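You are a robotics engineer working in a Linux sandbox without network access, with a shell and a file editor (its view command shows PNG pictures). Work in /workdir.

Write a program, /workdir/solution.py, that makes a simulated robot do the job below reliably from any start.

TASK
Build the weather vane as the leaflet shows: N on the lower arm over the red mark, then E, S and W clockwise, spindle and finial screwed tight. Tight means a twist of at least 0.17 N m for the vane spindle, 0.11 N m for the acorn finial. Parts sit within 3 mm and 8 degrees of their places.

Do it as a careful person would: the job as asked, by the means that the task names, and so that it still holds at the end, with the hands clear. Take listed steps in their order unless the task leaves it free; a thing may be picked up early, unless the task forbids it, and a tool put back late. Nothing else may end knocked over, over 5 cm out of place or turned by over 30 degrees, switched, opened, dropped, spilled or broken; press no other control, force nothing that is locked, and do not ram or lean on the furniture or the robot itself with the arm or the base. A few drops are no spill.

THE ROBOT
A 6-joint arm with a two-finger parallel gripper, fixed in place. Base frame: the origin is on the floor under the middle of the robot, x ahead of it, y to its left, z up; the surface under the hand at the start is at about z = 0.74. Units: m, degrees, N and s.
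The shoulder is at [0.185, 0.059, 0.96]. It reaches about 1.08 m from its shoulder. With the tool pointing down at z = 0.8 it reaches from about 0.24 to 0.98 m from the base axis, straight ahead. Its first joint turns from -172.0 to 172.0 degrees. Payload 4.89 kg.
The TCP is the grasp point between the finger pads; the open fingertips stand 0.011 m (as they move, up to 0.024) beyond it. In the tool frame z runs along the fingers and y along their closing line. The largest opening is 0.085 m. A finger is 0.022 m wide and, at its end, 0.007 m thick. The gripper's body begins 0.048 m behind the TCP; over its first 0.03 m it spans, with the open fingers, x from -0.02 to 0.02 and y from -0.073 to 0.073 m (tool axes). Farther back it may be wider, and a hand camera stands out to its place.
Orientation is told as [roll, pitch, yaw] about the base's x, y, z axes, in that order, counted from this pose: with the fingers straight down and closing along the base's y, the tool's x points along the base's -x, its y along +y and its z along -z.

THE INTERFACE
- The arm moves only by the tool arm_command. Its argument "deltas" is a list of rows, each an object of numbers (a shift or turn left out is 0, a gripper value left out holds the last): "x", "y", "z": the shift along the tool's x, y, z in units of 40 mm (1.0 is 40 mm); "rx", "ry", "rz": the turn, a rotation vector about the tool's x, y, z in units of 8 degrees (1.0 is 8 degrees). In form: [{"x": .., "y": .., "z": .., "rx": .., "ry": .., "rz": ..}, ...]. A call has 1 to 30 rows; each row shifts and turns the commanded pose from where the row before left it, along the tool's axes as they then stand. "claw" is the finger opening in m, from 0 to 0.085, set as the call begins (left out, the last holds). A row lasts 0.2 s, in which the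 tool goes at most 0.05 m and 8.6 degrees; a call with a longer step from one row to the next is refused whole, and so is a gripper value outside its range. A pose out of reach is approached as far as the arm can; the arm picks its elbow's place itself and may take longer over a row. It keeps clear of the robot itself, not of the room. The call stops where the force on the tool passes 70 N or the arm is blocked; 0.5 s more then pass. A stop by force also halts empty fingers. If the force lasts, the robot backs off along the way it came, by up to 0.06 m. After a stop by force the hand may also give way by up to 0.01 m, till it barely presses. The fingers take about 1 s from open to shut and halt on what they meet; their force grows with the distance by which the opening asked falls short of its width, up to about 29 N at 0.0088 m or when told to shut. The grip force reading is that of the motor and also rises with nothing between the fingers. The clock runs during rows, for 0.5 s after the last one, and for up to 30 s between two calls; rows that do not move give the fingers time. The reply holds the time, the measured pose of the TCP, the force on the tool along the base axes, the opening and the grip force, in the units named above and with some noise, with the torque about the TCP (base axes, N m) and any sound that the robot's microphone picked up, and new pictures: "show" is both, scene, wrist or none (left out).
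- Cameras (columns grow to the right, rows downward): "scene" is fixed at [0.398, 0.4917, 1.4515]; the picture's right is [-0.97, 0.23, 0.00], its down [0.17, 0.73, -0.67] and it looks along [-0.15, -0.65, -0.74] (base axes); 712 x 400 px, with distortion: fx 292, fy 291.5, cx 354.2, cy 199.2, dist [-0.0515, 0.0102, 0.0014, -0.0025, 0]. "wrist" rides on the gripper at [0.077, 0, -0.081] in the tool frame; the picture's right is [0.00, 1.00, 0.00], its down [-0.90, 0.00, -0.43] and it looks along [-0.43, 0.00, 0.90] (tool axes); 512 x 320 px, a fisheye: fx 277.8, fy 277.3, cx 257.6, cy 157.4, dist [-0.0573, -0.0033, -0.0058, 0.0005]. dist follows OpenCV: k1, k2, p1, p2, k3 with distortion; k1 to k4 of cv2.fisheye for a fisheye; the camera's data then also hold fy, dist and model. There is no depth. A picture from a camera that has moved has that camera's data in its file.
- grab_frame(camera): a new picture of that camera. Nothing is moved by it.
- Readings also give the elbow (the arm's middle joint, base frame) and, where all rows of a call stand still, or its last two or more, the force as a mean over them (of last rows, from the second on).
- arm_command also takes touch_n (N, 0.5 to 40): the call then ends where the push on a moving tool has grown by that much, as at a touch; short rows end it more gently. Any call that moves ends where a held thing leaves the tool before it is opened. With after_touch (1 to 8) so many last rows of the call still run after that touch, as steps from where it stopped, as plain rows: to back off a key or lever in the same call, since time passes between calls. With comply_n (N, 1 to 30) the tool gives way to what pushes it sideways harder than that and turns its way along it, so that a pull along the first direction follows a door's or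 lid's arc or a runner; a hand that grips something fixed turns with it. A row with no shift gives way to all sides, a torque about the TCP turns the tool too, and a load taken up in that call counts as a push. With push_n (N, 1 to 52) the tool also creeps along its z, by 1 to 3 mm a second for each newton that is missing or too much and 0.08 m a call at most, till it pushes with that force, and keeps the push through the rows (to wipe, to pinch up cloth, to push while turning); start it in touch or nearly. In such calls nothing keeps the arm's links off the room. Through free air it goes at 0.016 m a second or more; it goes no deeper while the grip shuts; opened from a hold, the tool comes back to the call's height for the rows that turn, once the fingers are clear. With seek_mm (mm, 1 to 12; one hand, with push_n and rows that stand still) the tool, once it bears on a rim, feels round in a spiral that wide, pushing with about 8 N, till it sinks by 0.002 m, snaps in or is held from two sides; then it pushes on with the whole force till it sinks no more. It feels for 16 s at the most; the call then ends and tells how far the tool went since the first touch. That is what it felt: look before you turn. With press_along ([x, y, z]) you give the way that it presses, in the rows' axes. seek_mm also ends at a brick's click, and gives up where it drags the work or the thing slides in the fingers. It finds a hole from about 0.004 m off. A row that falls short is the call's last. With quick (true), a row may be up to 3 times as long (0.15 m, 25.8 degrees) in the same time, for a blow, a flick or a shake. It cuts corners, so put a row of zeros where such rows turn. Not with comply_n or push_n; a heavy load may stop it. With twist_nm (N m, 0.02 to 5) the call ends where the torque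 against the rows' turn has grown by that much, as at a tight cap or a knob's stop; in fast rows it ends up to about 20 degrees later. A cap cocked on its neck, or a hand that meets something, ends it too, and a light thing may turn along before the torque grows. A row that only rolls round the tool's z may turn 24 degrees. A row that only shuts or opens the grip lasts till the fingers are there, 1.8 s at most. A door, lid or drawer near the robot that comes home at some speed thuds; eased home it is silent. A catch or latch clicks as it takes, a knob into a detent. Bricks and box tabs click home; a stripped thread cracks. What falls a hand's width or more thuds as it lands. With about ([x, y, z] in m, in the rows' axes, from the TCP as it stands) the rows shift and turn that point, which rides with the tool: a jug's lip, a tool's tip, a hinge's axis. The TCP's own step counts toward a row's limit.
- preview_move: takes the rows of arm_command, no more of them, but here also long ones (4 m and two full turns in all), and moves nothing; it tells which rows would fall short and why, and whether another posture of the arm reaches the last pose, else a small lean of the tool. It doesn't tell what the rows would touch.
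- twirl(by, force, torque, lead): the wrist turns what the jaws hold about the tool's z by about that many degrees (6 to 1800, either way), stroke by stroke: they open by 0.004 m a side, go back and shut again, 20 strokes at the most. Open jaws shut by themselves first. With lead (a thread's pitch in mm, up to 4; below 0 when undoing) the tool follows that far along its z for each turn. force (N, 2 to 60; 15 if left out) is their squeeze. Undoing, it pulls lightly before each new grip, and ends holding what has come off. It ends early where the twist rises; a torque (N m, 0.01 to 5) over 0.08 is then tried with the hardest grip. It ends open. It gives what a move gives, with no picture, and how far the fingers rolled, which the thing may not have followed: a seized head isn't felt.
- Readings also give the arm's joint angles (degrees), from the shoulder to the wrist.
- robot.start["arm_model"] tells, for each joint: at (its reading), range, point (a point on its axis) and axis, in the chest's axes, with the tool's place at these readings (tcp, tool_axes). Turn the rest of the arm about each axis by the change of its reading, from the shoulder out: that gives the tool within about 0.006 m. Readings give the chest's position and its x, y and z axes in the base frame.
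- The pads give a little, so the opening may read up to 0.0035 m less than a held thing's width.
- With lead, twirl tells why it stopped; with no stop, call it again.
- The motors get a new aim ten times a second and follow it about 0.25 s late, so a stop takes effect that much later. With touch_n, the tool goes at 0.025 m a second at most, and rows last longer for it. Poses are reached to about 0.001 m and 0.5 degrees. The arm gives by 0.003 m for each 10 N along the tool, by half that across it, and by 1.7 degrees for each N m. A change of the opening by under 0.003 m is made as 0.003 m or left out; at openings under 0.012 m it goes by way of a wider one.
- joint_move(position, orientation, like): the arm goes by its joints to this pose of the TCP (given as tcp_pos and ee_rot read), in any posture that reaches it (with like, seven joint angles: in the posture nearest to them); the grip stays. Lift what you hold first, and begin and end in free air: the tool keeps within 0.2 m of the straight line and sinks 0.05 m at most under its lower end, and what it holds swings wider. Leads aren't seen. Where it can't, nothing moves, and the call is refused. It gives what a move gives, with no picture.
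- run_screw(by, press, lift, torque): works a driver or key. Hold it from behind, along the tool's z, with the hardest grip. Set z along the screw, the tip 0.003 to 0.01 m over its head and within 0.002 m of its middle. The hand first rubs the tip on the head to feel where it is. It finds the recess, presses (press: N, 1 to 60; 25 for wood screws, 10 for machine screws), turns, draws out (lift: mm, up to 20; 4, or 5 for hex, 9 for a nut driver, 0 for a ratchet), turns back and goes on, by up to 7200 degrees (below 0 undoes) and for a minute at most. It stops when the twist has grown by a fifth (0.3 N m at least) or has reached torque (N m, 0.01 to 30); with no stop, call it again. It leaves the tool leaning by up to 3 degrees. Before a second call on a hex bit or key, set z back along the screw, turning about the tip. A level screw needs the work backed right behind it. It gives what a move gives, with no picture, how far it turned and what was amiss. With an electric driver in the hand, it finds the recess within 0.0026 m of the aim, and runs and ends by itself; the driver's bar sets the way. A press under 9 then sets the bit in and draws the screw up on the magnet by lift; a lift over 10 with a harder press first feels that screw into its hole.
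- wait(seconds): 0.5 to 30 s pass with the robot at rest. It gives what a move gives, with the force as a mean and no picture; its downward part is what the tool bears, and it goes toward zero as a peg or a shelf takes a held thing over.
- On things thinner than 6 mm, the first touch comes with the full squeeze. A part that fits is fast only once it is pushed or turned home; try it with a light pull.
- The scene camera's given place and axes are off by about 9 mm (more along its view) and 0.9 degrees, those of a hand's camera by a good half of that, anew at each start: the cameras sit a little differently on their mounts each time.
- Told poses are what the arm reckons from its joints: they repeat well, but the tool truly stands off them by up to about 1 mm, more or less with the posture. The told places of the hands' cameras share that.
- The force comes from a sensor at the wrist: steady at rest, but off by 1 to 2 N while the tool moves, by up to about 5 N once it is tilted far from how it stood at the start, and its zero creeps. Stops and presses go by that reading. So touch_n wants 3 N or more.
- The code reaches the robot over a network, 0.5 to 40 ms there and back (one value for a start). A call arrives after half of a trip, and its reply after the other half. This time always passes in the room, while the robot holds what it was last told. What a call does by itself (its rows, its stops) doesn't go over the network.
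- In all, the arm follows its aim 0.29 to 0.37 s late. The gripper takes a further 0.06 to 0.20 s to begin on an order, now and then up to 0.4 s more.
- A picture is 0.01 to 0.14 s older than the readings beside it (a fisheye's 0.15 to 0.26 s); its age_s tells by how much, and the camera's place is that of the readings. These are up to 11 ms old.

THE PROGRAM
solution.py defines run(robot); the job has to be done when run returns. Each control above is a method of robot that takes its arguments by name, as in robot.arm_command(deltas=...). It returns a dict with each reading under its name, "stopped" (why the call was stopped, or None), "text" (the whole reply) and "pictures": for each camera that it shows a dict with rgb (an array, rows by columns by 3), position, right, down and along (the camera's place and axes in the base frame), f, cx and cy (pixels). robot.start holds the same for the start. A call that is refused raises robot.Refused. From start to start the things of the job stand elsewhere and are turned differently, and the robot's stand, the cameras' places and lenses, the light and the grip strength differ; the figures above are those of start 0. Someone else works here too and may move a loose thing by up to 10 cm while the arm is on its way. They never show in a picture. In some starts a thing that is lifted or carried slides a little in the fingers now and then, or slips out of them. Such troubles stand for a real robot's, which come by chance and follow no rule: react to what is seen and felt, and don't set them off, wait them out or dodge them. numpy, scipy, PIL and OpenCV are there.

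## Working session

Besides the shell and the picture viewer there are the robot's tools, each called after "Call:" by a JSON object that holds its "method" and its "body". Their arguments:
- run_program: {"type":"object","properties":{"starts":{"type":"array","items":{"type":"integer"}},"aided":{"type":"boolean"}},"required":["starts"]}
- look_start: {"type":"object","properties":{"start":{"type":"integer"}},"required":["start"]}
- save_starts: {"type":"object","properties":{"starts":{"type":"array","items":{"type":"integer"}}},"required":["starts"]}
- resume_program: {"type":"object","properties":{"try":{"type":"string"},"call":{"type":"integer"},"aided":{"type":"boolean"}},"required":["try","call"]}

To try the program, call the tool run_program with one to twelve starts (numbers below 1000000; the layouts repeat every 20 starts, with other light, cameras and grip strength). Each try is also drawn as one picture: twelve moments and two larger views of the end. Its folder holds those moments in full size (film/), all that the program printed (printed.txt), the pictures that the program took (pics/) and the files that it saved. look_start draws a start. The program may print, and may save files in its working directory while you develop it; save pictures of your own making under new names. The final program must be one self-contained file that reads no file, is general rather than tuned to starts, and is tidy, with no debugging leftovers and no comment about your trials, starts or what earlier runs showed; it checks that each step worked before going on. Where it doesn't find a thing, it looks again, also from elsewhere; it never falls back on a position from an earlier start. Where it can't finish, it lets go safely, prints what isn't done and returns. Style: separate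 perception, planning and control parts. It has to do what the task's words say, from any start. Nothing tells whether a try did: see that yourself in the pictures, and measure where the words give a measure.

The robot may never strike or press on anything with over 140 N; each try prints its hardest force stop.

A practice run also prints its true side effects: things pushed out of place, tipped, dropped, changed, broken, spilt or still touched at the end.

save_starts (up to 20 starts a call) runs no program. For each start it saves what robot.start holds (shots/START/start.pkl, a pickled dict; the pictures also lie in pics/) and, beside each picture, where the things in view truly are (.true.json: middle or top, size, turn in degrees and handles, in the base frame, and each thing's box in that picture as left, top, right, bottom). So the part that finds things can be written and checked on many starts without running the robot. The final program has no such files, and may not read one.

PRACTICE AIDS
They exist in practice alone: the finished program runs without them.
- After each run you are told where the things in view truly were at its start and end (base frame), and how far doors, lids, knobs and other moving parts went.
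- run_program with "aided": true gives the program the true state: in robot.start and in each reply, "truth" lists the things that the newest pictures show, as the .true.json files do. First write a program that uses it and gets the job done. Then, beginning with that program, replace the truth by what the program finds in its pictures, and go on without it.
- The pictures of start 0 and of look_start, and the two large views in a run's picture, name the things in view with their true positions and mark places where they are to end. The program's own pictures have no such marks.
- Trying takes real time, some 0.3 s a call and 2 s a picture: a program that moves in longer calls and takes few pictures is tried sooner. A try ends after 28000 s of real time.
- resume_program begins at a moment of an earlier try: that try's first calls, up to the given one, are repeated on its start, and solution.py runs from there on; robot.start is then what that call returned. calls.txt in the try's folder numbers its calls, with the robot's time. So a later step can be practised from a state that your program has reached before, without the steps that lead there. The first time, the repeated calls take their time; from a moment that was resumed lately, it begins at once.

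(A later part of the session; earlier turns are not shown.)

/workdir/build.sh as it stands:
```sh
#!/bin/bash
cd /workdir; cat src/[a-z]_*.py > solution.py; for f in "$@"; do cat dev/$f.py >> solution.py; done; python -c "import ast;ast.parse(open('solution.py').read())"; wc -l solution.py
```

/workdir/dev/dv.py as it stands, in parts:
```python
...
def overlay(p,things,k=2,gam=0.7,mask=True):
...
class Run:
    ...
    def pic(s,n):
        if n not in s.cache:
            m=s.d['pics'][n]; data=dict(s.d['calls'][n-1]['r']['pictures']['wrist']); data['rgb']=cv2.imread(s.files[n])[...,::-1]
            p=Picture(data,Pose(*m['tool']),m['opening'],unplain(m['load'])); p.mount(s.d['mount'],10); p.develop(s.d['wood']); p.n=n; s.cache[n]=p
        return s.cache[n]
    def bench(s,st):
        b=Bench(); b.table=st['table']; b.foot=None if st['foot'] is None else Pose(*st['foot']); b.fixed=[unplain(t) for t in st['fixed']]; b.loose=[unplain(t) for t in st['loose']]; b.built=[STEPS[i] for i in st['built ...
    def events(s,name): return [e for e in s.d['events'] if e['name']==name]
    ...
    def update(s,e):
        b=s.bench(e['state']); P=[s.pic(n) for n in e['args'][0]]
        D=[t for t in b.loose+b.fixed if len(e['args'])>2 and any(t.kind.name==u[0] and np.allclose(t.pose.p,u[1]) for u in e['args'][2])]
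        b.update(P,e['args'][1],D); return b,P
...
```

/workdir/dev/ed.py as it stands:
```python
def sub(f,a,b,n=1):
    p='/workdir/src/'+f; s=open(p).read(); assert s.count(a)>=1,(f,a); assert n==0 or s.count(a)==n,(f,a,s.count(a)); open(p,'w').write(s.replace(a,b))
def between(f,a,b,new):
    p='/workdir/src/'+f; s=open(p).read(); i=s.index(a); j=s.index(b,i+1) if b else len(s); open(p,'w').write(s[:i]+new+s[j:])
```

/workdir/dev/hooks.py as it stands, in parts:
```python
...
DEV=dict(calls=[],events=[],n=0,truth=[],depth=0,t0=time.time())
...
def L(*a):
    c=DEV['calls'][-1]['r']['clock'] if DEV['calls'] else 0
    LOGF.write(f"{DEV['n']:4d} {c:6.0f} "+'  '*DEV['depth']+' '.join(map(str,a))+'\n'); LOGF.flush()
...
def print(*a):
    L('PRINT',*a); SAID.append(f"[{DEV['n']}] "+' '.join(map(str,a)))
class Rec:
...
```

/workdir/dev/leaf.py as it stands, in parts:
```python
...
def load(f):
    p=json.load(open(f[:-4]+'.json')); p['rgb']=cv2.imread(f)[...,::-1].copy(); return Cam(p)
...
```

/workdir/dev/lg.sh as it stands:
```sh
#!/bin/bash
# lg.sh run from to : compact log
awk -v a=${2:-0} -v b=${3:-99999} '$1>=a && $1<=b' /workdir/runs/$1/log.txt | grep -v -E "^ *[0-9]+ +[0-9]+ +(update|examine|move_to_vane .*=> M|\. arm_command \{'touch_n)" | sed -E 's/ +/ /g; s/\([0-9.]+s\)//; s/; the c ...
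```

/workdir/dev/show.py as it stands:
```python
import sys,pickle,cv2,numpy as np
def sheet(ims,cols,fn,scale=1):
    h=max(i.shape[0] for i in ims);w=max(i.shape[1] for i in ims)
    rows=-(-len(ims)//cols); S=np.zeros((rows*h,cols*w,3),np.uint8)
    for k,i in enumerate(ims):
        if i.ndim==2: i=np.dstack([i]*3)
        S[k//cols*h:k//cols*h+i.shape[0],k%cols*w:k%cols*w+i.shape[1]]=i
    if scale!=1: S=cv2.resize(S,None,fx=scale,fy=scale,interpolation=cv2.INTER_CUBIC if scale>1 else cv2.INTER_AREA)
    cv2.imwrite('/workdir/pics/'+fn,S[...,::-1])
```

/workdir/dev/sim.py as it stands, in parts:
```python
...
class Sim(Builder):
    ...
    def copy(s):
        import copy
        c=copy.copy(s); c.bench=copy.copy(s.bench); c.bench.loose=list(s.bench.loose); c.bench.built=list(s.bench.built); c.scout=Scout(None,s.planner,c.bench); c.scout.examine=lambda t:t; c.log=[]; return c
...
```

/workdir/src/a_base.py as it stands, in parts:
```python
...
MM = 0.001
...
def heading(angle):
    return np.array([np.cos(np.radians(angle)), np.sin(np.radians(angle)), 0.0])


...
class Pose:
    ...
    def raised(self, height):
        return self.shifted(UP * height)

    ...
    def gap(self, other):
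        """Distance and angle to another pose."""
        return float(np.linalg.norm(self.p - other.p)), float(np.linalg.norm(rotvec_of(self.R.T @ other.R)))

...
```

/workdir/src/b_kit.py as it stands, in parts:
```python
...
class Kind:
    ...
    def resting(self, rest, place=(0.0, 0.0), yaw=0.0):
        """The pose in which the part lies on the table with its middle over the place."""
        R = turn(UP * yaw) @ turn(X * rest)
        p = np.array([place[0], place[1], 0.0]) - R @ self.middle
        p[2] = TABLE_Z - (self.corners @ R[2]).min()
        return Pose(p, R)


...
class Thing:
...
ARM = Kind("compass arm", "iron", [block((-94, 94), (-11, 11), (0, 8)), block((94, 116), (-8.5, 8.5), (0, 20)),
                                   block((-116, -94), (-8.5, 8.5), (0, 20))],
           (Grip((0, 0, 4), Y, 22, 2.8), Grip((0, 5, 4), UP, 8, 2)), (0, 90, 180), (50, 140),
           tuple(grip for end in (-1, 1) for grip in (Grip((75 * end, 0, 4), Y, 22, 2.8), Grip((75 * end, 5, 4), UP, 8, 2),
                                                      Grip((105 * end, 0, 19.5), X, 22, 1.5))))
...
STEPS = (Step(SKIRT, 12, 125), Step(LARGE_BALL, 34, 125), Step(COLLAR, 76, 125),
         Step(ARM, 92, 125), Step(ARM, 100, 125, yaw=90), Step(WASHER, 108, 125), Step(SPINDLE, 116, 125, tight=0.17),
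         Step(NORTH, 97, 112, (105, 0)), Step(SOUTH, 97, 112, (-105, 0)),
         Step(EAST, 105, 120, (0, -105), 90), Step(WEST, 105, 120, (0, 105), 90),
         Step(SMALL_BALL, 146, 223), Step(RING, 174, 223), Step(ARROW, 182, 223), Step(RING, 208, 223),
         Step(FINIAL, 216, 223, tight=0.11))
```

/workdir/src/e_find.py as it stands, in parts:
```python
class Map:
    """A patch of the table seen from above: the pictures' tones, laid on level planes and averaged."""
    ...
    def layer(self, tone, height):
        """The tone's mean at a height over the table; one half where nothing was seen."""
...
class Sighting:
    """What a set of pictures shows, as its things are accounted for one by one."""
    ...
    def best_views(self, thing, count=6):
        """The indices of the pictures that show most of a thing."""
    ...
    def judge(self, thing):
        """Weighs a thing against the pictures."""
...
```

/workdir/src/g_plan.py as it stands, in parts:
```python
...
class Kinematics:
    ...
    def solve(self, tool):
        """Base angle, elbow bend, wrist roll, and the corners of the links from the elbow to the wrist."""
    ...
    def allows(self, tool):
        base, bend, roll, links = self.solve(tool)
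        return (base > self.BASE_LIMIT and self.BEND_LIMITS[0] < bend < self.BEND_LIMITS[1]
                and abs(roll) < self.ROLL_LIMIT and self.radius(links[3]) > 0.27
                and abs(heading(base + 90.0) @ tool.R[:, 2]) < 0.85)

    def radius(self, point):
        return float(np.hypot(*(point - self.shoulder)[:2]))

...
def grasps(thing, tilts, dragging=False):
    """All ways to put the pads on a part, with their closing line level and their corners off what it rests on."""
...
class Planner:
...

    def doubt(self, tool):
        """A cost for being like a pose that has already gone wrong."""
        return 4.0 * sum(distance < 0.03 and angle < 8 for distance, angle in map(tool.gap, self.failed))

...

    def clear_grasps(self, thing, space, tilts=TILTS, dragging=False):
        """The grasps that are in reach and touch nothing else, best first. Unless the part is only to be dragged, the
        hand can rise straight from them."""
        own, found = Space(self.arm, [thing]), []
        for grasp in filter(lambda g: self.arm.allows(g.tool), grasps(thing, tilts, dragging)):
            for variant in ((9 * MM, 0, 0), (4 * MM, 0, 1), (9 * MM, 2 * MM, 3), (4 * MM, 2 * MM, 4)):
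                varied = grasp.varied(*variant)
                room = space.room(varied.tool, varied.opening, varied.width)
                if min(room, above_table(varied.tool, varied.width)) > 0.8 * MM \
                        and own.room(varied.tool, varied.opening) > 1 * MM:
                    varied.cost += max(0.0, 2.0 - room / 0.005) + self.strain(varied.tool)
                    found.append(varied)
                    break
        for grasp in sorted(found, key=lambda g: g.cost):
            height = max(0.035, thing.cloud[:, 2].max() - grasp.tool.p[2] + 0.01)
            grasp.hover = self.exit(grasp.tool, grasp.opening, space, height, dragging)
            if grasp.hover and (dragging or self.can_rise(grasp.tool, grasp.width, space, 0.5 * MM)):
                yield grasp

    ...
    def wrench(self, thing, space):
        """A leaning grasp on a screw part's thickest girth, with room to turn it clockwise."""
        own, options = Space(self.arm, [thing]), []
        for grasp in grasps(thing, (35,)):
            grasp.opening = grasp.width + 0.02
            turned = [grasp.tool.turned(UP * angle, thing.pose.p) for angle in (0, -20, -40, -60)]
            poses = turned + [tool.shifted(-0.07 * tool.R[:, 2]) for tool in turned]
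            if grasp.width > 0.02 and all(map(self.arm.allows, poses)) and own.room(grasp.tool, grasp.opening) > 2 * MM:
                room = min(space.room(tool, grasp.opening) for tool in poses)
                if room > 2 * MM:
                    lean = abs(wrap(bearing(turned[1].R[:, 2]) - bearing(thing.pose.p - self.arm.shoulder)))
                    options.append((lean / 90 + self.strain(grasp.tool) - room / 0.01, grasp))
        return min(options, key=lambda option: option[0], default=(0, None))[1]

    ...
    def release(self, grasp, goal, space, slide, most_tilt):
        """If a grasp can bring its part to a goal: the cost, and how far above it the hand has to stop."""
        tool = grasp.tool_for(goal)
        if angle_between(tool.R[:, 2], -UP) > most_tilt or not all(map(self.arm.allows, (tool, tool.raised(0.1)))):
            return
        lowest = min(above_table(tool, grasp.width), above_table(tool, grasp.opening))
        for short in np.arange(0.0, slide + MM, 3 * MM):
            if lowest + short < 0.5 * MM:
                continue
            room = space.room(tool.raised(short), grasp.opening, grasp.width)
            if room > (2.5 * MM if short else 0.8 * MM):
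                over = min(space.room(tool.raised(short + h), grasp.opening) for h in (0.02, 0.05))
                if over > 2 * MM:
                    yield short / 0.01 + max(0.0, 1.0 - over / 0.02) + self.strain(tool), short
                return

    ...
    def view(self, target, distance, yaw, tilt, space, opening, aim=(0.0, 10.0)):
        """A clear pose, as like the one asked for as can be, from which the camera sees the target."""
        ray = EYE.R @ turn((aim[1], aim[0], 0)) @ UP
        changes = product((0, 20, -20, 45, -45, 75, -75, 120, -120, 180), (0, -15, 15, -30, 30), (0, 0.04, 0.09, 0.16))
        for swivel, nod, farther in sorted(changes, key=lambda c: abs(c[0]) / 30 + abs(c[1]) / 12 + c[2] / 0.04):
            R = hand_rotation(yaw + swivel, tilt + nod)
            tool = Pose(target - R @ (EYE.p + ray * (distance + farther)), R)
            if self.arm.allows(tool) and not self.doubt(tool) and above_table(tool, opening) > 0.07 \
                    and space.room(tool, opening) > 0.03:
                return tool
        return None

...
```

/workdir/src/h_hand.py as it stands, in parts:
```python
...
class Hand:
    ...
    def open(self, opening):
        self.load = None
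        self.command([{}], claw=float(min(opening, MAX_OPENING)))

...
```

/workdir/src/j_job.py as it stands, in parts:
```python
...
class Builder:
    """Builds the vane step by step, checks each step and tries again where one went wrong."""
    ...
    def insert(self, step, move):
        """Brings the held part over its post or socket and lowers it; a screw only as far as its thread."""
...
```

```bash
cd /workdir && python - <<'E'
import sys; sys.path.insert(0,'dev')
from ed import *
sub('g_plan.py','''        return (base > self.BASE_LIMIT and self.BEND_LIMITS[0] < bend < self.BEND_LIMITS[1]
                and abs(roll) < self.ROLL_LIMIT and self.radius(links[3]) > 0.27
                and abs(heading(base + 90.0) @ tool.R[:, 2]) < 0.85)
''','''        off_body = self.radius(links[3]) > 0.27 and self.radius(links[1]) > 0.21 + 0.3 * (self.shoulder - links[1])[2]
        return (base > self.BASE_LIMIT and self.BEND_LIMITS[0] < bend < self.BEND_LIMITS[1] and off_body
                and abs(roll) < self.ROLL_LIMIT and abs(heading(base + 90.0) @ tool.R[:, 2]) < 0.85)
''')
between('g_plan.py','    def doubt(','    def clear_grasps(','''    def failures(self, tool):
        """How often a pose like this one, or one above or below it, has already gone wrong."""
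        return sum(np.hypot(*(tool.p - other.p)[:2]) < 0.05 and tool.gap(other)[1] < 8 for other in self.failed)

    def allows(self, tool):
        return self.arm.allows(tool) and self.failures(tool) < 2

    def strain(self, tool):
        return abs(self.arm.solve(tool)[2]) / 300 + 4.0 * self.failures(tool)

''')
sub('g_plan.py','filter(lambda g: self.arm.allows(g.tool), grasps(thing, tilts, dragging))','filter(lambda g: self.allows(g.tool), grasps(thing, tilts, dragging))')
sub('g_plan.py','all(map(self.arm.allows, poses)) and own','all(map(self.allows, poses)) and own')
sub('g_plan.py','not all(map(self.arm.allows, (tool, tool.raised(0.1))))','not all(map(self.allows, (tool, tool.raised(0.1))))')
sub('g_plan.py','not self.doubt(tool)','not self.failures(tool)')
E
grep -n "doubt(" src/*.py; cat >> dev/inject.py <<'E'


# ---- development only: my own drops, to practise the recovery ----
INJ=dict(rows=0,left=None,plan=None,step=None,load=None)
_complete=Builder.complete
def _c(self,step):
    INJ['step']=STEPS.index(step); return _complete(self,step)
Builder.complete=_c
_getattr=Rec.__getattr__
def _ga(s,name):
    f=_getattr(s,name)
    if name!='arm_command': return f
    def g(**k):
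        if INJ['plan'] is None:
            rng=np.random.default_rng(int(abs(sum(s.start['tcp_pos']))*1e5)+int(s.start['pictures']['wrist']['rgb'].sum())%1000)
            INJ['plan']={int(i):int(rng.integers(4,42)) for i in rng.choice(16,DEV.get('drops',5),replace=False)}; L('DROPS',INJ['plan'])
        h=DEV['b'].hand
        if h.load is not None and INJ['step'] in INJ['plan'] and 'push_n' not in k and 'show' not in k and 'about' not in k:
            n=len(k['deltas']); due=INJ['plan'][INJ['step']]
            if n>=due:
                del INJ['plan'][INJ['step']]
                o=f(**{**k,'deltas':k['deltas'][:max(due,1)]})
                L('INJECT DROP',h.load.kind.name,o['tcp_pos'])
                f(deltas=[{}],claw=min(0.085,o['width']+0.014)); return f(deltas=[{}],claw=0.0)
            INJ['plan'][INJ['step']]-=n
        return f(**k)
    return g
Rec.__getattr__=_ga
DEV['most']=16
E
./build.sh hooks inject; python - <<'E'
import pickle
d=pickle.load(open('/workdir/runs/023_start15/log.pkl','rb'))
out=[];cur=None
for c in d['calls']:
    k=c['k']
    if k.get('claw')==0: cur=[]
    elif cur is not None:
        if 'claw' in k or c['name']!='arm_command': out.append(cur); cur=None
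        elif 'push_n' not in k and 'show' not in k: cur.append(k['deltas'])
for o in out: print(sum(o),o)
E
```

```text
2255 solution.py
51 [6, 19, 5, 1, 20]
51 [6, 15, 4, 1, 1, 1, 1, 22]
49 [6, 22, 4, 1, 16]
49 [6, 27, 4, 12]
42 [6, 22, 4, 10]
38 [6, 19, 4, 1, 8]
0 []
37 [6, 20, 5, 1, 5]
10 [1, 1, 1, 1, 1, 1, 1, 1, 1, 1]
49 [8, 28, 5, 8]
65 [8, 22, 22, 5, 8]
38 [8, 17, 5, 8]
45 [8, 25, 4, 8]
64 [6, 28, 5, 1, 1, 1, 22]
55 [6, 24, 4, 1, 1, 1, 1, 16, 1]
46 [6, 21, 4, 1, 14]
47 [6, 28, 4, 1, 8]
30 [6, 12, 12]
37 [6, 19, 12]
52 [6, 16, 16, 5, 1, 1, 1, 1, 5]
```

Call:
{"method": "run_program", "body": {"starts": [0,1,2,6,8,9,10,18], "aided": true}}

```text
start 0: the program ran to its end; ended at 769 s after 371 calls; force stops 0; side effects: none; picture: runs/024_start0/film.png
truly, at the start (base frame, m): vane foot middle [0.476, -0.251, 0.803], turned -139.0 degrees; iron skirt middle [0.249, -0.338, 0.751], turned 15.0 degrees; large copper ball middle [0.328, -0.498, 0.761], turned -116.0 degrees; wide brass collar middle [0.387, -0.383, 0.748], turned 176.0 degrees; compass arm middle [0.729, -0.095, 0.762], turned -147.0 degrees; compass arm middle [0.615, -0.332, 0.75], turned 33.0 degrees; iron washer middle [0.191, -0.686, 0.744], turned 26.0 degrees; small copper ball middle [0.373, -0.171, 0.754], turned -55.0 degrees; small brass ring middle [0.279, -0.234, 0.744], turned -28.0 degrees; vane arrow middle [0.179, -0.707, 0.776], turned -116.0 degrees; small brass ring middle [0.527, -0.349, 0.744], turned -125.0 degrees; east letter middle [0.696, 0.044, 0.78], turned -126.0 degrees; north letter middle [0.655, -0.013, 0.78], turned -126.0 degrees; west letter middle [0.614, -0.069, 0.78], turned -126.0 degrees; south letter middle [0.573,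 -0.126, 0.78], turned -126.0 degrees; vane spindle middle [0.149, -0.561, 0.794], turned -156.0 degrees
truly, at the end (base frame, m): vane foot middle [0.476, -0.251, 0.803], turned -139.0 degrees; iron skirt middle [0.476, -0.25, 0.763], turned 40.0 degrees; large copper ball middle [0.476, -0.251, 0.795], turned -89.0 degrees; wide brass collar middle [0.476, -0.251, 0.824], turned 171.0 degrees; compass arm middle [0.729, -0.095, 0.762], turned -147.0 degrees; compass arm middle [0.476, -0.251, 0.842], turned 41.0 degrees; iron washer middle [0.192, -0.686, 0.744], turned 26.0 degrees; small copper ball middle [0.408, -0.162, 0.754], turned -54.0 degrees; vane arrow middle [0.339, -0.738, 0.768], turned -72.0 degrees; east letter middle [0.696, 0.044, 0.78], turned -126.0 degrees; north letter middle [0.655, -0.013, 0.78], turned -126.0 degrees; west letter middle [0.614, -0.069, 0.78], turned -126.0 degrees; south letter middle [0.573, -0.126, 0.78], turned -126.0 degrees; vane spindle middle [0.149, -0.561, 0.794], turned -156.0 degrees; acorn finial middle [0.485, -0.497, 0.752], turned -151.0 degrees
built 4 calls 371 pics 140 926s; [121] The wide brass collar: the wide brass collar left the fingers. / [150] The compass arm: the small copper ball left the fingers. / [370] Not finished: the compass arm was not found. Still to fit: compass arm, iron washer, spindle, letter N, letter S, letter E, letter W, small copper ball, small brass ring, vane arrow, small brass ring, acorn finial.

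start 1: the program ran to its end; ended at 415 s after 193 calls; force stops 0; side effects: none; picture: runs/024_start1/film.png
truly, at the start (base frame, m): vane foot middle [0.632, -0.376, 0.803], turned 86.0 degrees; iron skirt middle [0.462, -0.219, 0.751], turned 154.0 degrees; large copper ball middle [0.399, -0.431, 0.761], turned -54.0 degrees; wide brass collar middle [0.464, -0.402, 0.748], turned -119.0 degrees; compass arm middle [0.77, -0.145, 0.75], turned 56.0 degrees; compass arm middle [0.894, -0.224, 0.761], turned -125.0 degrees; iron washer middle [0.331, -0.401, 0.744], turned -145.0 degrees; small copper ball middle [0.261, -0.536, 0.754], turned -14.0 degrees; small brass ring middle [0.47, -0.468, 0.744], turned -16.0 degrees; vane arrow middle [0.378, -0.668, 0.771], turned 30.0 degrees; small brass ring middle [0.202, -0.578, 0.744], turned 52.0 degrees; east letter middle [0.737, -0.059, 0.78], turned -145.0 degrees; north letter middle [0.679, -0.099, 0.78], turned -145.0 degrees; west letter middle [0.621, -0.139, 0.78], turned -145.0 degrees; south letter middle [0.564, -0.179, 0.78], turned -145.0 degrees; vane spindle middle [0.225, -0.482, 0.794], turned -123.0 degrees
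truly, at the end (base frame, m): vane foot middle [0.633, -0.376, 0.803], turned 86.0 degrees; iron skirt middle [0.633, -0.376, 0.763], turned 150.0 degrees; large copper ball middle [0.633, -0.376, 0.795], turned -70.0 degrees; wide brass collar middle [0.464, -0.402, 0.748], turned -119.0 degrees; compass arm middle [0.77, -0.145, 0.75], turned 56.0 degrees; compass arm middle [0.894, -0.224, 0.761], turned -125.0 degrees; iron washer middle [0.331, -0.401, 0.744], turned -145.0 degrees; small copper ball middle [0.261, -0.536, 0.754], turned -14.0 degrees; small brass ring middle [0.47, -0.468, 0.744], turned -16.0 degrees; vane arrow middle [0.378, -0.668, 0.771], turned 30.0 degrees; east letter middle [0.737, -0.059, 0.78], turned -145.0 degrees; north letter middle [0.679, -0.099, 0.78], turned -145.0 degrees; west letter middle [0.621, -0.139, 0.78], turned -145.0 degrees; south letter middle [0.564, -0.179, 0.78], turned -145.0 degrees; vane spindle middle [0.225, -0.482, 0.794], turned -123.0 degrees; acorn finial middle [0.371, -0.291, 0.752], turned 117.0 degrees
built 1 calls 193 pics 79 524s; [108] The large copper ball: the large copper ball left the fingers. / [120] The large copper ball: the large copper ball cannot be reached. / [132] The large copper ball: the large copper ball cannot be reached. / [144] The large copper ball: the large copper ball cannot be reached. / [156] The large copper ball: the large copper ball cannot be reached. / [168] The large copper ball: the large co

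start 2: the program ran to its end; ended at 1274 s after 552 calls; force stops 0; side effects: wv south on the floor; picture: runs/024_start2/film.png
truly, at the start (base frame, m): vane foot middle [0.614, -0.424, 0.803], turned 56.0 degrees; iron skirt middle [0.501, -0.356, 0.751], turned 155.0 degrees; large copper ball middle [0.425, -0.437, 0.761], turned 104.0 degrees; wide brass collar middle [0.305, -0.401, 0.748], turned 39.0 degrees; compass arm middle [0.55, -0.13, 0.755], turned 41.0 degrees; compass arm middle [0.818, -0.249, 0.762], turned -162.0 degrees; iron washer middle [0.226, -0.582, 0.744], turned 107.0 degrees; small copper ball middle [0.41, -0.319, 0.754], turned -148.0 degrees; small brass ring middle [0.514, -0.743, 0.744], turned -22.0 degrees; vane arrow middle [0.596, -0.741, 0.768], turned -38.0 degrees; small brass ring middle [0.504, -0.185, 0.744], turned -35.0 degrees; east letter middle [0.686, -0.099, 0.78], turned -137.0 degrees; north letter middle [0.634, -0.147, 0.78], turned -137.0 degrees; west letter middle [0.583, -0.195, 0.78], turned -137.0 degrees; south letter middle [0.532, -0.243, 0.78], turned -137.0 degrees; vane spindle middle [0.334, -0.695, 0.794], turned -158.0 degrees
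truly, at the end (base frame, m): vane foot middle [0.614, -0.424, 0.803], turned 56.0 degrees; iron skirt middle [0.614, -0.423, 0.763], turned 151.0 degrees; large copper ball middle [0.615, -0.423, 0.795], turned 118.0 degrees; wide brass collar middle [0.615, -0.424, 0.823], turned 65.0 degrees; compass arm middle [0.614, -0.424, 0.85], turned -35.0 degrees; compass arm middle [0.614, -0.424, 0.842], turned 55.0 degrees; iron washer middle [0.615, -0.424, 0.852], turned 148.0 degrees; small copper ball middle [0.41, -0.319, 0.754], turned -148.0 degrees; small brass ring middle [0.514, -0.743, 0.744], turned -22.0 degrees; vane arrow middle [0.318, -0.727, 0.768], turned -83.0 degrees; small brass ring middle [0.504, -0.185, 0.744], turned -35.0 degrees; east letter middle [0.686, -0.099, 0.78], turned -137.0 degrees; north letter middle [0.673, -0.338, 0.868], turned 56.0 degrees; west letter middle [0.583, -0.195, 0.78], turned -137.0 degrees; vane spindle middle [0.614, -0.424, 0.909], turned -138.0 degrees; acorn finial middle [0.385, -0.511, 0.752], turned 36.0 degrees
built 8 calls 552 pics 198 1489s; [159] The compass arm: the compass arm left the fingers. / [323] The letter S: the letter S left the fingers. / [551] Not finished: the letter S was not found. Still to fit: letter S, letter E, letter W, small copper ball, small brass ring, vane arrow, small brass ring, acorn finial.

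start 6: the program ran to its end; ended at 68 s after 33 calls; force stops 0; side effects: none; picture: runs/024_start6/film.png
truly, at the start (base frame, m): vane foot middle [0.595, -0.295, 0.803], turned -135.0 degrees; iron skirt middle [0.285, -0.443, 0.751], turned 7.0 degrees; large copper ball middle [0.384, -0.62, 0.761], turned 50.0 degrees; wide brass collar middle [0.656, -0.372, 0.748], turned -46.0 degrees; compass arm middle [0.782, -0.163, 0.757], turned -162.0 degrees; compass arm middle [0.958, -0.184, 0.75], turned -122.0 degrees; iron washer middle [0.253, -0.368, 0.744], turned 49.0 degrees; small copper ball middle [0.457, -0.259, 0.754], turned 101.0 degrees; small brass ring middle [0.421, -0.343, 0.744], turned -23.0 degrees; vane arrow middle [0.482, -0.466, 0.768], turned -45.0 degrees; small brass ring middle [0.598, -0.515, 0.744], turned -99.0 degrees; east letter middle [0.788, 0.026, 0.78], turned -135.0 degrees; north letter middle [0.739, -0.024, 0.78], turned -135.0 degrees; west letter middle [0.689, -0.073, 0.78], turned -135.0 degrees; south letter middle [0.639, -0.122, 0.78], turned -135.0 degrees; vane spindle middle [0.222, -0.572, 0.794], turned -145.0 degrees
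truly, at the end (base frame, m): vane foot middle [0.532, -0.344, 0.803], turned -138.0 degrees; iron skirt middle [0.285, -0.443, 0.751], turned 7.0 degrees; large copper ball middle [0.384, -0.62, 0.761], turned 50.0 degrees; wide brass collar middle [0.656, -0.372, 0.748], turned -46.0 degrees; compass arm middle [0.782, -0.163, 0.757], turned -162.0 degrees; compass arm middle [0.958, -0.184, 0.75], turned -122.0 degrees; iron washer middle [0.253, -0.368, 0.744], turned 49.0 degrees; small copper ball middle [0.457, -0.259, 0.754], turned 101.0 degrees; small brass ring middle [0.421, -0.343, 0.744], turned -23.0 degrees; vane arrow middle [0.482, -0.466, 0.768], turned -45.0 degrees; small brass ring middle [0.598, -0.515, 0.744], turned -99.0 degrees; east letter middle [0.788, 0.026, 0.78], turned -135.0 degrees; north letter middle [0.739, -0.024, 0.78], turned -135.0 degrees; west letter middle [0.689, -0.073, 0.78], turned -135.0 degrees; south letter middle [0.639, -0.122, 0.78], turned -135.0 degrees; vane spindle middle [0.222, -0.572, 0.794], turned -145.0 degrees
built 0 calls 33 pics 15 84s; [32] Not finished: the foot was lost from sight. Still to fit: iron skirt, large copper ball, wide brass collar, compass arm, compass arm, iron washer, spindle, letter N, letter S, letter E, letter W, small copper ball, small brass ring, vane arrow, small brass ring, acorn finial.

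start 8: the program ran to its end; ended at 1128 s after 541 calls; force stops 0; side effects: none; picture: runs/024_start8/film.png
truly, at the start (base frame, m): vane foot middle [0.59, -0.409, 0.803], turned 108.0 degrees; iron skirt middle [0.356, -0.512, 0.751], turned -136.0 degrees; large copper ball middle [0.403, -0.784, 0.761], turned 57.0 degrees; wide brass collar middle [0.469, -0.333, 0.748], turned -25.0 degrees; compass arm middle [0.834, -0.144, 0.75], turned -149.0 degrees; compass arm middle [0.789, 0.058, 0.75], turned -140.0 degrees; iron washer middle [0.672, -0.303, 0.744], turned -60.0 degrees; small copper ball middle [0.273, -0.702, 0.754], turned 73.0 degrees; small brass ring middle [0.657, -0.554, 0.744], turned 66.0 degrees; vane arrow middle [0.658, -0.608, 0.749], turned -122.0 degrees; small brass ring middle [0.494, -0.556, 0.744], turned 70.0 degrees; east letter middle [0.82, -0.038, 0.78], turned -140.0 degrees; north letter middle [0.766, -0.084, 0.78], turned -140.0 degrees; west letter middle [0.713, -0.129, 0.78], turned -140.0 degrees; south letter middle [0.659, -0.174, 0.78], turned -140.0 degrees; vane spindle middle [0.435, -0.537, 0.794], turned -123.0 degrees
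truly, at the end (base frame, m): vane foot middle [0.586, -0.408, 0.803], turned 108.0 degrees; iron skirt middle [0.585, -0.408, 0.763], turned -101.0 degrees; large copper ball middle [0.586, -0.408, 0.795], turned -164.0 degrees; compass arm middle [0.586, -0.409, 0.842], turned 108.0 degrees; compass arm middle [0.586, -0.408, 0.85], turned -162.0 degrees; iron washer middle [0.585, -0.409, 0.852], turned -59.0 degrees; small copper ball middle [0.273, -0.702, 0.754], turned 73.0 degrees; small brass ring middle [0.417, -0.682, 0.744], turned 21.0 degrees; vane arrow middle [0.178, -0.771, 0.768], turned 153.0 degrees; small brass ring middle [0.494, -0.556, 0.744], turned 70.0 degrees; east letter middle [0.82, -0.038, 0.78], turned -140.0 degrees; north letter middle [0.766, -0.084, 0.78], turned -140.0 degrees; west letter middle [0.713, -0.129, 0.78], turned -140.0 degrees; south letter middle [0.659, -0.174, 0.78], turned -140.0 degrees; vane spindle middle [0.539, -0.459, 0.805], turned -112.0 degrees; acorn finial middle [0.207, -0.592, 0.76], turned -157.0 degrees
built 6 calls 541 pics 203 1348s; [105] The large copper ball: the large copper ball left the fingers. / [173] The compass arm: the vane arrow left the fingers. / [296] The spindle: the spindle left the fingers. / [540] Not finished: the spindle was not found. Still to fit: spindle, letter N, letter S, letter E, letter W, small copper ball, small brass ring, vane arrow, small brass ring, acorn finial.

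start 9: the program ran to its end; ended at 1483 s after 663 calls; force stops 0; side effects: none; picture: runs/024_start9/film.png
truly, at the start (base frame, m): vane foot middle [0.537, -0.492, 0.803], turned 136.0 degrees; iron skirt middle [0.603, -0.307, 0.751], turned 152.0 degrees; large copper ball middle [0.439, -0.381, 0.761], turned 118.0 degrees; wide brass collar middle [0.262, -0.799, 0.748], turned -52.0 degrees; compass arm middle [0.822, -0.229, 0.75], turned -127.0 degrees; compass arm middle [0.951, -0.388, 0.752], turned 167.0 degrees; iron washer middle [0.37, -0.557, 0.744], turned 175.0 degrees; small copper ball middle [0.581, -0.613, 0.754], turned 73.0 degrees; small brass ring middle [0.405, -0.759, 0.744], turned 152.0 degrees; vane arrow middle [0.424, -0.757, 0.768], turned 134.0 degrees; small brass ring middle [0.699, -0.407, 0.744], turned 141.0 degrees; east letter middle [0.804, -0.089, 0.78], turned -136.0 degrees; north letter middle [0.754, -0.138, 0.78], turned -136.0 degrees; west letter middle [0.704, -0.187, 0.78], turned -136.0 degrees; south letter middle [0.654, -0.236, 0.78], turned -136.0 degrees; vane spindle middle [0.369, -0.828, 0.794], turned -128.0 degrees
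truly, at the end (base frame, m): vane foot middle [0.533, -0.487, 0.803], turned 135.0 degrees; iron skirt middle [0.533, -0.487, 0.763], turned 84.0 degrees; large copper ball middle [0.533, -0.487, 0.795], turned 118.0 degrees; wide brass collar middle [0.533, -0.487, 0.823], turned -4.0 degrees; compass arm middle [0.533, -0.487, 0.842], turned 135.0 degrees; compass arm middle [0.533, -0.487, 0.85], turned 44.0 degrees; iron washer middle [0.533, -0.487, 0.852], turned 109.0 degrees; small copper ball middle [0.228, -0.65, 0.756], turned -3.0 degrees; small brass ring middle [0.405, -0.759, 0.744], turned 152.0 degrees; vane arrow middle [0.29, -0.738, 0.768], turned 89.0 degrees; small brass ring middle [0.709, -0.288, 0.744], turned 141.0 degrees; east letter middle [0.609, -0.414, 0.876], turned -136.0 degrees; north letter middle [0.459, -0.413, 0.868], turned 135.0 degrees; west letter middle [0.576, -0.449, 0.879], turned -135.0 degrees; south letter middle [0.608, -0.562, 0.868], turned 135.0 degrees; vane spindle middle [0.533, -0.487, 0.909], turned -128.0 degrees
built 10 calls 663 pics 221 1720s; [148] The compass arm: the small copper ball left the fingers. / [227] The compass arm: the compass arm left the fingers. / [241] The compass arm: the compass arm is no longer where it was. / [285] The iron washer: the iron washer left the fingers. / [454] The letter W: the letter W left the fingers. / [662] Not finished: the letter W was not found. Still to fit: letter W, small copper ball, small

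start 10: the program ran to its end; ended at 2147 s after 883 calls; force stops 0; side effects: none; picture: runs/024_start10/film.png
truly, at the start (base frame, m): vane foot middle [0.512, -0.406, 0.803], turned 52.0 degrees; iron skirt middle [0.16, -0.538, 0.751], turned -105.0 degrees; large copper ball middle [0.268, -0.69, 0.761], turned 20.0 degrees; wide brass collar middle [0.366, -0.347, 0.748], turned -163.0 degrees; compass arm middle [0.673, -0.14, 0.762], turned -135.0 degrees; compass arm middle [0.8, -0.236, 0.757], turned 113.0 degrees; iron washer middle [0.439, -0.298, 0.744], turned -95.0 degrees; small copper ball middle [0.416, -0.559, 0.754], turned -105.0 degrees; small brass ring middle [0.207, -0.601, 0.744], turned 174.0 degrees; vane arrow middle [0.231, -0.347, 0.768], turned 54.0 degrees; small brass ring middle [0.461, -0.621, 0.744], turned 27.0 degrees; east letter middle [0.65, -0.063, 0.78], turned -139.0 degrees; north letter middle [0.597, -0.109, 0.78], turned -139.0 degrees; west letter middle [0.544, -0.155, 0.78], turned -139.0 degrees; south letter middle [0.491, -0.2, 0.78], turned -139.0 degrees; vane spindle middle [0.113, -0.667, 0.794], turned -157.0 degrees
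truly, at the end (base frame, m): vane foot middle [0.512, -0.406, 0.803], turned 52.0 degrees; iron skirt middle [0.512, -0.406, 0.763], turned -64.0 degrees; large copper ball middle [0.512, -0.406, 0.795], turned 59.0 degrees; wide brass collar middle [0.513, -0.406, 0.823], turned -155.0 degrees; compass arm middle [0.512, -0.406, 0.842], turned 51.0 degrees; compass arm middle [0.512, -0.406, 0.85], turned 141.0 degrees; iron washer middle [0.512, -0.406, 0.852], turned 147.0 degrees; small copper ball middle [0.512, -0.406, 0.9], turned -42.0 degrees; small brass ring middle [0.512, -0.406, 0.95], turned 159.0 degrees; vane arrow middle [0.525, -0.389, 0.95], turned 51.0 degrees; east letter middle [0.595, -0.471, 0.876], turned 142.0 degrees; north letter middle [0.578, -0.324, 0.868], turned 52.0 degrees; west letter middle [0.43, -0.341, 0.876], turned 142.0 degrees; south letter middle [0.446, -0.488, 0.868], turned 52.0 degrees; vane spindle middle [0.512, -0.406, 0.909], turned -118.0 degrees; acorn finial middle [0.512, -0.406, 0.975], turned -138.0 degrees
built 16 calls 883 pics 226 2212s; [223] The iron washer: the iron washer left the fingers. / [254] The spindle: the spindle left the fingers. / [414] The small copper ball: the small copper ball left the fingers. / [512] The small brass ring: the small brass ring left the fingers. / [618] The acorn finial: no way to take it was found. / [709] The acorn finial: no way to take it was found. / [795] The acorn finial: no way to take i

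start 18: the program ran to its end; ended at 1500 s after 660 calls; force stops 0; side effects: none; picture: runs/024_start18/film.png
truly, at the start (base frame, m): vane foot middle [0.439, -0.398, 0.803], turned -31.0 degrees; iron skirt middle [0.351, -0.296, 0.751], turned -163.0 degrees; large copper ball middle [0.236, -0.694, 0.761], turned 117.0 degrees; wide brass collar middle [0.171, -0.534, 0.748], turned 98.0 degrees; compass arm middle [0.67, -0.236, 0.75], turned -143.0 degrees; compass arm middle [0.681, -0.352, 0.76], turned 37.0 degrees; iron washer middle [0.513, -0.543, 0.744], turned -87.0 degrees; small copper ball middle [0.524, -0.706, 0.754], turned 81.0 degrees; small brass ring middle [0.289, -0.382, 0.744], turned 0.0 degrees; vane arrow middle [0.326, -0.534, 0.768], turned 132.0 degrees; small brass ring middle [0.116, -0.572, 0.744], turned 113.0 degrees; east letter middle [0.575, -0.062, 0.78], turned -135.0 degrees; north letter middle [0.525, -0.111, 0.78], turned -135.0 degrees; west letter middle [0.475, -0.161, 0.78], turned -135.0 degrees; south letter middle [0.425, -0.21, 0.78], turned -135.0 degrees; vane spindle middle [0.253, -0.622, 0.794], turned -124.0 degrees
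truly, at the end (base frame, m): vane foot middle [0.438, -0.398, 0.803], turned -31.0 degrees; iron skirt middle [0.439, -0.399, 0.763], turned -158.0 degrees; large copper ball middle [0.438, -0.398, 0.795], turned 171.0 degrees; compass arm middle [0.439, -0.398, 0.85], turned 57.0 degrees; compass arm middle [0.439, -0.398, 0.842], turned -33.0 degrees; iron washer middle [0.439, -0.398, 0.852], turned -103.0 degrees; small copper ball middle [0.524, -0.706, 0.754], turned 81.0 degrees; small brass ring middle [0.245, -0.528, 0.744], turned 1.0 degrees; vane arrow middle [0.065, -0.799, 0.768], turned 87.0 degrees; small brass ring middle [0.116, -0.572, 0.744], turned 113.0 degrees; east letter middle [0.575, -0.062, 0.78], turned -135.0 degrees; north letter middle [0.527, -0.455, 0.868], turned -31.0 degrees; west letter middle [0.475, -0.161, 0.78], turned -135.0 degrees; south letter middle [0.409, -0.245, 0.763], turned -49.0 degrees; vane spindle middle [0.438, -0.398, 0.909], turned -134.0 degrees; acorn finial middle [0.178, -0.393, 0.752], turned 145.0 degrees
built 8 calls 660 pics 229 1671s; [109] The large copper ball: the large copper ball left the fingers. / [205] The compass arm: the compass arm is no longer where it was. / [394] The letter S: the letter S left the fingers. / [659] Not finished: the letter S was not found. Still to fit: letter S, letter E, letter W, small copper ball, small brass ring, vane arrow, small brass ring, acorn finial.
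```

```bash
cd /workdir; dev/lg.sh 024_start6 0 40 200; echo; dev/lg.sh 024_start0 165 380 170 | grep -v -E "found (letter|small|acorn|spindle|iron|peg|cradle)" | head -50
```

```text
 0 0 DROPS {6: 7, 8: 24, 2: 16, 5: 27, 4: 15}
 11 19 found leaflet@[795, -510, 132]y-128l0
 11 19 found foot@[600, -292, 62]y-44l0<err[5.1, 3.3, -0.5] y-135 l0>
 11 19 find_foot [pic3 pic5 pic7 pic9 pic11] => True [foot@[600, -292, 62]y-134l0<err[5.1, 3.3, -0.5] y-135 l0>] 
 26 53 calibrate [[0.002, 0.003, 0.004, 1.361, -0.873, 3.147] P[594.2, -291.6, 739.4]y-137.8l0 0.267]
 26 53 relocate_foot
 32 66 found foot@[535, -343, 62]y42l0<err[3.1, 1.0, -0.5] y-138 l0>
 32 66 find_foot [pic28 pic30 pic32] => True [foot@[535, -343, 62]y-138l0<err[3.1, 1.0, -0.5] y-138 l0>] 
 32 66 track_foot [pic28 pic30 pic32] => False [foot@[535, -343, 62]y-138l0<err[3.1, 1.0, -0.5] y-138 l0>] 
 32 66 PRINT Not finished: the foot was lost from sight. Still to fit: iron skirt, large copper ball, wide brass collar, compass arm, compass arm, iron washer, spindle, letter N, letter S, letter E, l
 32 66 put_back

 166 376 feel P[526.4, -349.4, 765.4]y135.2l180 5 => True P[525.9, -349.3, 765.6]y135.5l180[-0.2, 0.3, 1.3] 
 167 378 . {'claw': 0.0} [0.526, -0.3493, 0.7656] w 0.0196 F [-0.3, 0.0, 1.1] 
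 168 380 put_down M(G(P[526.3, -349.3, 765.4]y135.2l180 w20/38 c0.3) -> P[279.2, -439.9, 740.0]y-44.8l0 s0)
 170 387 feel P[279.2, -439.9, 761.4]y90.2l180 3.5 => False P[279.5, -440.5, 765.6]y90.1l180[-0.4, 0.2, 1.5] 
 176 398 set_aside small brass ring@[279, -235, 4]y1l0<err[-0.1, -0.7, 0.0] y-28 l0>
 176 398 pick small brass ring@[279, -235, 4]y1l0<err[-0.1, -0.7, 0.0] y-28 l0> G(P[278.5, -233.2, 766.8]y105.7l170 w20/38 c2.4)
 178 403 last_look small brass ring@[279, -235, 4]y1l0<err[-0.1, -0.7, 0.0] y-28 l0> pic178 => P[-0.0, -0.1, 0.0]y0.0l0 
 180 407 feel P[278.5, -233.3, 766.8]y105.7l170 5 => True P[279.1, -233.8, 767.1]y105.6l170[0.0, -0.1, 0.1] 
 185 412 . {'claw': 0.0} [0.2786, -0.233, 0.7669] w 0.0199 F [-0.2, 0.0, 0.2] 
 186 414 put_down M(G(P[278.5, -233.2, 766.8]y105.7l170 w20/38 c2.4) -> P[189.2, -409.9, 740.0]y0.7l0 s0)
 188 421 feel P[188.8, -408.4, 762.8]y105.7l170 3.5 => False P[189.3, -407.9, 767.0]y105.6l170[0.3, -0.2, 0.2] 
 194 433 found compass arm@[615, -332, 10]y33l0<err[0.3, -0.4, 0.0] y33 l0>
 194 433 pick compass arm@[615, -332, 10]y33l0<err[0.3, -0.4, 0.0] y33 l0> G(P[615.3, -332.4, 765.3]y-147.2l180 w22/40 c0.3)
 196 436 last_look compass arm@[615, -332, 10]y33l0<err[0.3, -0.4, 0.0] y33 l0> pic196 => P[0.2, 0.7, -0.0]y-0.0l0 
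 198 441 feel P[615.2, -332.3, 765.3]y-147.3l180 5 => True P[615.2, -332.2, 765.8]y-147.2l179[0.0, -0.1, 1.0] 
 202 445 . {'claw': 0.0} [0.615, -0.3323, 0.7649] w 0.022 F [0.5, 0.0, 0.9] 
 203 447 insert compass arm M(G(P[615.3, -332.4, 765.3]y-147.2l180 w22/40 c0.3) -> P[475.2, -251.0, 831.4]y40.9l0 s0)
 205 452 track_foot [pic205] => True [foot@[475, -252, 62]y-139l0<err[-1.3, -0.5, -1.1] y-139 l0>] 
 210 458 feel P[474.8, -252.0, 855.2]y-139.0l180 4 => False P[475.4, -251.9, 871.4]y-139.0l180[0.8, 0.8, -2.4] 
 211 463 . {'push_n': 6, 'seek_mm': 4} [0.4757, -0.2507, 0.8569] w 0.022 F [-0.4, 0.2, -2.0] the tool went since the first touch: [0.0001, 0.0007, -0.014] | it sank and b
 212 464 feel P[475.7, -250.7, 855.2]y-139.0l180 4 => False P[475.7, -250.8, 856.9]y-139.0l180[-0.1, 0.2, -2.3] 
 218 476 track_foot [pic216 pic218] => True [foot@[476, -251, 62]y-139l0<err[0.0, -0.3, -1.1] y-139 l0>] 
 218 476 seen_on_vane compass arm [pic216 pic218] => compass arm@[476, -251, 101]y-139l0<err[-0.2, -0.3, -0.8] y41 l0> 
 218 476 on_vane compass arm => compass arm@[476, -251, 101]y-139l0<err[-0.2, -0.3, -0.8] y41 l0> 
 218 476 complete compass arm
 218 476 clear_the_way compass arm
 218 476 look_around [0.476, -0.251, 0.739] [[0.25 -80 25] [0.25 0 25] [0.25 80 25]]
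 224 490 look_around [0.476, -0.251, 0.739]
 230 504 survey
 254 543 track_foot [pic232 pic234 pic236 pic238 pic240 pic242 pic244 pic246 pic248 pic250 pic252 pic254] => True [foot@[475, -252, 62]y-139l0<err[-0.6, -0.8, -1.1] y-139
 254 543 found vane arrow@[178, -707, 34]y-116l1<err[-0.8, -0.5, -1.9] y-116 l0>
 254 543 read_letters
 258 561 found vane arrow@[179, -707, 34]y-117l1<err[0.1, 0.4, -2.3] y-116 l0>
 258 561 set_aside vane arrow@[179, -707, 34]y-117l1<err[0.1, 0.4, -2.3] y-116 l0>
 258 561 pick vane arrow@[179, -707, 34]y-117l1<err[0.1, 0.4, -2.3] y-116 l0> G(P[188.6, -687.5, 775.6]y63.5l180 w20/38 c1.4)
 260 567 last_look vane arrow@[179, -707, 34]y-117l1<err[0.1, 0.4, -2.3] y-116 l0> pic260 => P[-0.5, -1.3, 0.0]y-0.0l0 
 262 572 feel P[187.9, -688.9, 775.6]y63.5l180 5 => True P[188.2, -689.5, 775.1]y63.4l180[-0.4, 0.3, 0.9] 
 267 577 . {'claw': 0.0} [0.1879, -0.6894, 0.7753] w 0.0199 F [0.2, 0.1, 0.7] 
 268 578 put_down M(G(P[188.6, -687.5, 775.6]y63.5l180 w20/38 c1.4) -> P[332.4, -719.5, 740.0]y-71.5l0 s0)
 270 585 feel P[332.4, -719.7, 766.2]y108.5l179 3.5 => False P[332.6, -719.7, 767.4]y108.2l179[0.3, 0.0, 1.3] 
 272 588 look_around [0.179, -0.707, 0.774]
 278 600 survey [] 0.26 50
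 320 665 track_foot [pic290 pic292 pic294 pic296 pic298 pic300 pic302 pic304 pic306 pic308 pic310 pic312 pic314 pic316 pic318 pic320] => True [foot@[475, -251, 62]y-139l0
 320 665 found vane arrow@[338, -739, 28]y-72l0<err[-1.1, -1.1, -0.0] y-72 l0>
 320 665 read_letters
 326 686 survey [] 0.26 -50
 370 758 track_foot [pic340 pic342 pic344 pic346 pic348 pic350 pic352 pic354 pic356 pic358 pic360 pic362 pic364 pic366 pic368 pic370] => True [foot@[475, -251, 62]y-139l0
 370 758 found vane arrow@[338, -739, 28]y-72l0<err[-0.5, -1.3, -0.0] y-72 l0>
 370 758 read_letters
 370 758 PRINT Not finished: the compass arm was not found. Still to fit: compass arm, iron washer, spindle, letter N, letter S, letter E, letter W, small copper ball, sm
```

```bash
cd /workdir && grep -E "found (compass|cradle|letter rack|peg)" runs/024_start0/log.txt | sed -E 's/ +/ /g' | cut -c1-120; grep -E "found (compass|cradle)" runs/019_start0/log.txt | sed -E 's/ +/ /g' | cut -c1-120; cat > dev/x17.py <<'E'
from dv import *
r=Run('024_start0'); E=[e for e in r.events('update') if len(e['args'][0])>8]
e=E[0]; b=r.bench(e['state']); P=[r.pic(n) for n in e['args'][0]]
b,P=r.update(e)
print([(t.kind.name,(t.middle*1000).round().tolist()) for t in b.loose+b.fixed if t.kind.radius>.05])
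c=np.array([.729,-.095,.762]); S=Sighting(P,b.table,[]); t=Thing(ARM,ARM.resting(0,c,-147).raised(.012))
ims=[overlay(P[i],[x for x in b.loose+b.fixed if x.kind.radius>.05],k=1) for i in S.best_views(t,4)]
sheet(ims,2,'x17.png',1.3)
print(S.judge(t))
E
cd dev && OMP_NUM_THREADS=1 python x17.py
```

```text
 61 115 found peg block@[396, -538, 16]y-135l0
 61 115 found compass arm@[615, -333, 10]y33l0<err[-0.0, -1.2, -0.0] y33 l0>
 194 433 found compass arm@[615, -332, 10]y33l0<err[0.3, -0.4, 0.0] y33 l0>
 224 490 found cradle@[245, -236, 6]y86l0
 254 543 found peg block@[396, -538, 16]y45l0
 258 561 found cradle@[-2, -456, 6]y-135l0
 278 600 found letter rack@[-126, -656, 12]y113l0
 320 665 found peg block@[395, -538, 16]y45l0
 320 665 found letter rack@[616, -502, 12]y49l0
 370 758 found peg block@[396, -538, 16]y45l0
 82 305 found cradle@[745, -123, 6]y-147l0
 82 305 found compass arm@[615, -333, 10]y33l0<err[-0.0, -1.3, 0.0] y33 l0>
 82 305 found compass arm@[728, -96, 22]y33l3<err[-0.8, -0.9, -0.3] y-147 l0>
 226 704 found compass arm@[615, -333, 10]y33l0<err[-0.3, -1.1, 0.0] y33 l0>
 247 752 found compass arm@[728, -96, 23]y-147l2<err[-1.3, -0.7, 1.1] y-147 l0>
[('compass arm', [615.0, -333.0, 750.0]), ('vane arrow', [178.0, -708.0, 774.0]), ('spindle', [149.0, -562.0, 794.0]), ('leaflet', [711.0, -460.0, 872.0]), ('peg block', [396.0, -538.0, 756.0])]
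Verdict(in_view=np.float64(0.0), contrast=np.float64(0.0), support=np.float64(0.0), merit=np.float64(0.0))
```

View /workdir/pics/x17.png

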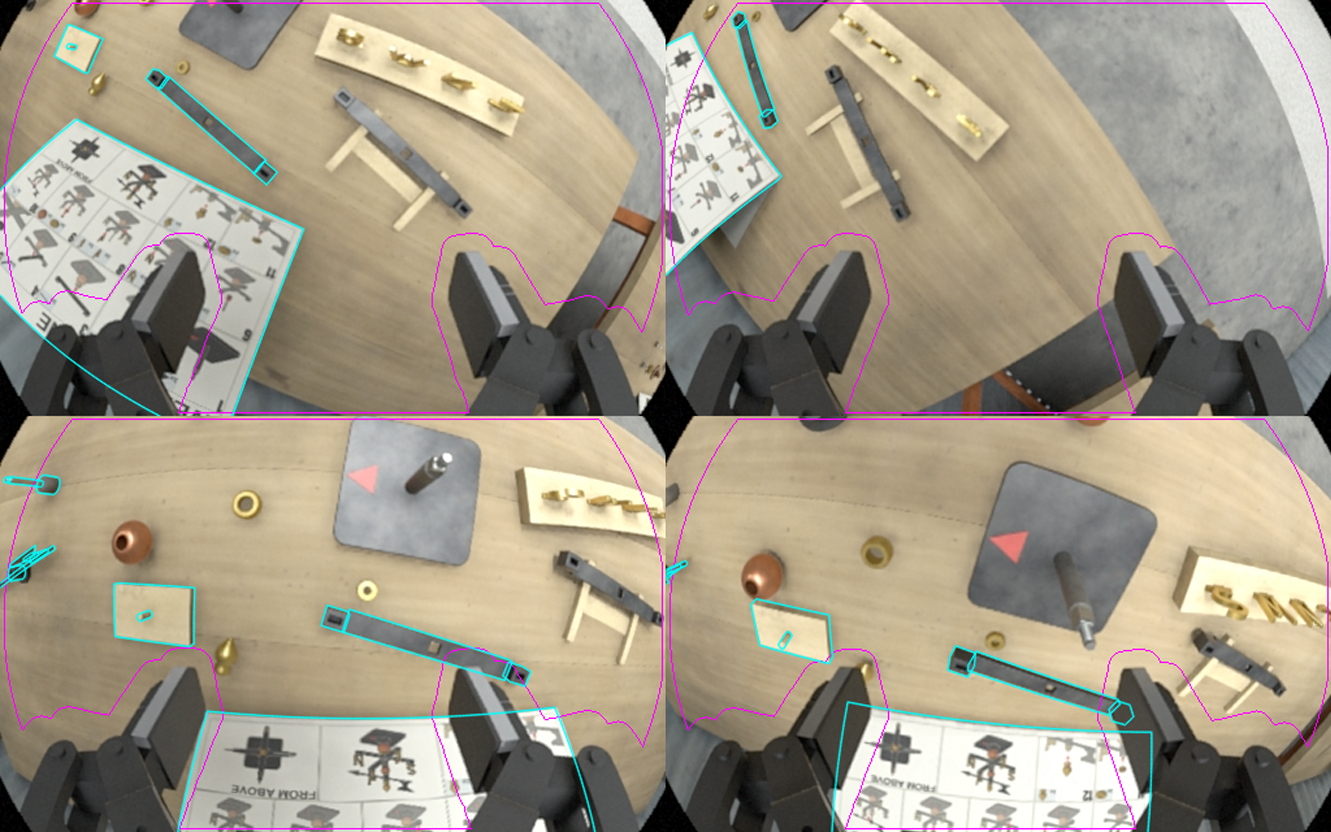

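```bash
cd /workdir && cat > dev/x18.py <<'E'
from dv import *
ims=[]
for name in ('024_start0','019_start0'):
    r=Run(name); E=[e for e in r.events('update') if len(e['args'][0])>8]
    e=E[0]; b=r.bench(e['state']); P=[r.pic(n) for n in e['args'][0][:12]]
    start=np.array(r.d['start']['tcp_pos'])
    top = Map(P, [p.free for p in P], [start[:2] - 1.1, start[:2] + 1.1], 4 * MM)
    w=top.layer('wood',0.0); im=np.uint8(np.dstack([w*255]*3)).copy()
    cv2.polylines(im,[np.int32((b.table-top.low)/top.cell)[:,::-1].copy()],True,(255,0,0),1)
    ims.append(im); print(r.d['wood'],b.table.round(2).tolist())
r=Run('024_start0'); ims+= [np.uint8(r.pic(n).tones['wood']) for n in (7,9)]
sheet(ims,2,'x18.png')
E
cd dev && OMP_NUM_THREADS=1 python x18.py
```

```text
[1.15 1.   0.73] [[0.72, -0.33], [0.72, -0.32], [0.7, -0.3], [0.33, -0.16], [0.32, -0.16], [-0.14, -0.61], [-0.14, -0.62], [-0.14, -0.62], [-0.14, -0.64], [-0.1, -0.67], [-0.01, -0.77], [0.22, -1.0], [0.31, -1.08], [0.32, -1.1], [0.33, -1.1], [0.35, -1.1], [0.49, -0.97], [0.5, -0.96], [0.62, -0.83], [0.64, -0.77]]
[1.15 1.   0.73] [[1.27, -0.14], [1.26, -0.09], [1.26, -0.08], [1.23, -0.04], [1.18, 0.02], [1.11, 0.1], [0.96, 0.24], [0.89, 0.31], [0.84, 0.35], [0.82, 0.35], [-0.14, -0.61], [-0.14, -0.62], [-0.14, -0.62], [-0.14, -0.64], [-0.1, -0.67], [-0.0, -0.78], [0.19, -0.97], [0.31, -1.08], [0.33, -1.1], [0.35, -1.1], [1.14, -0.31], [1.16, -0.29], [1.26, -0.15]]
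```

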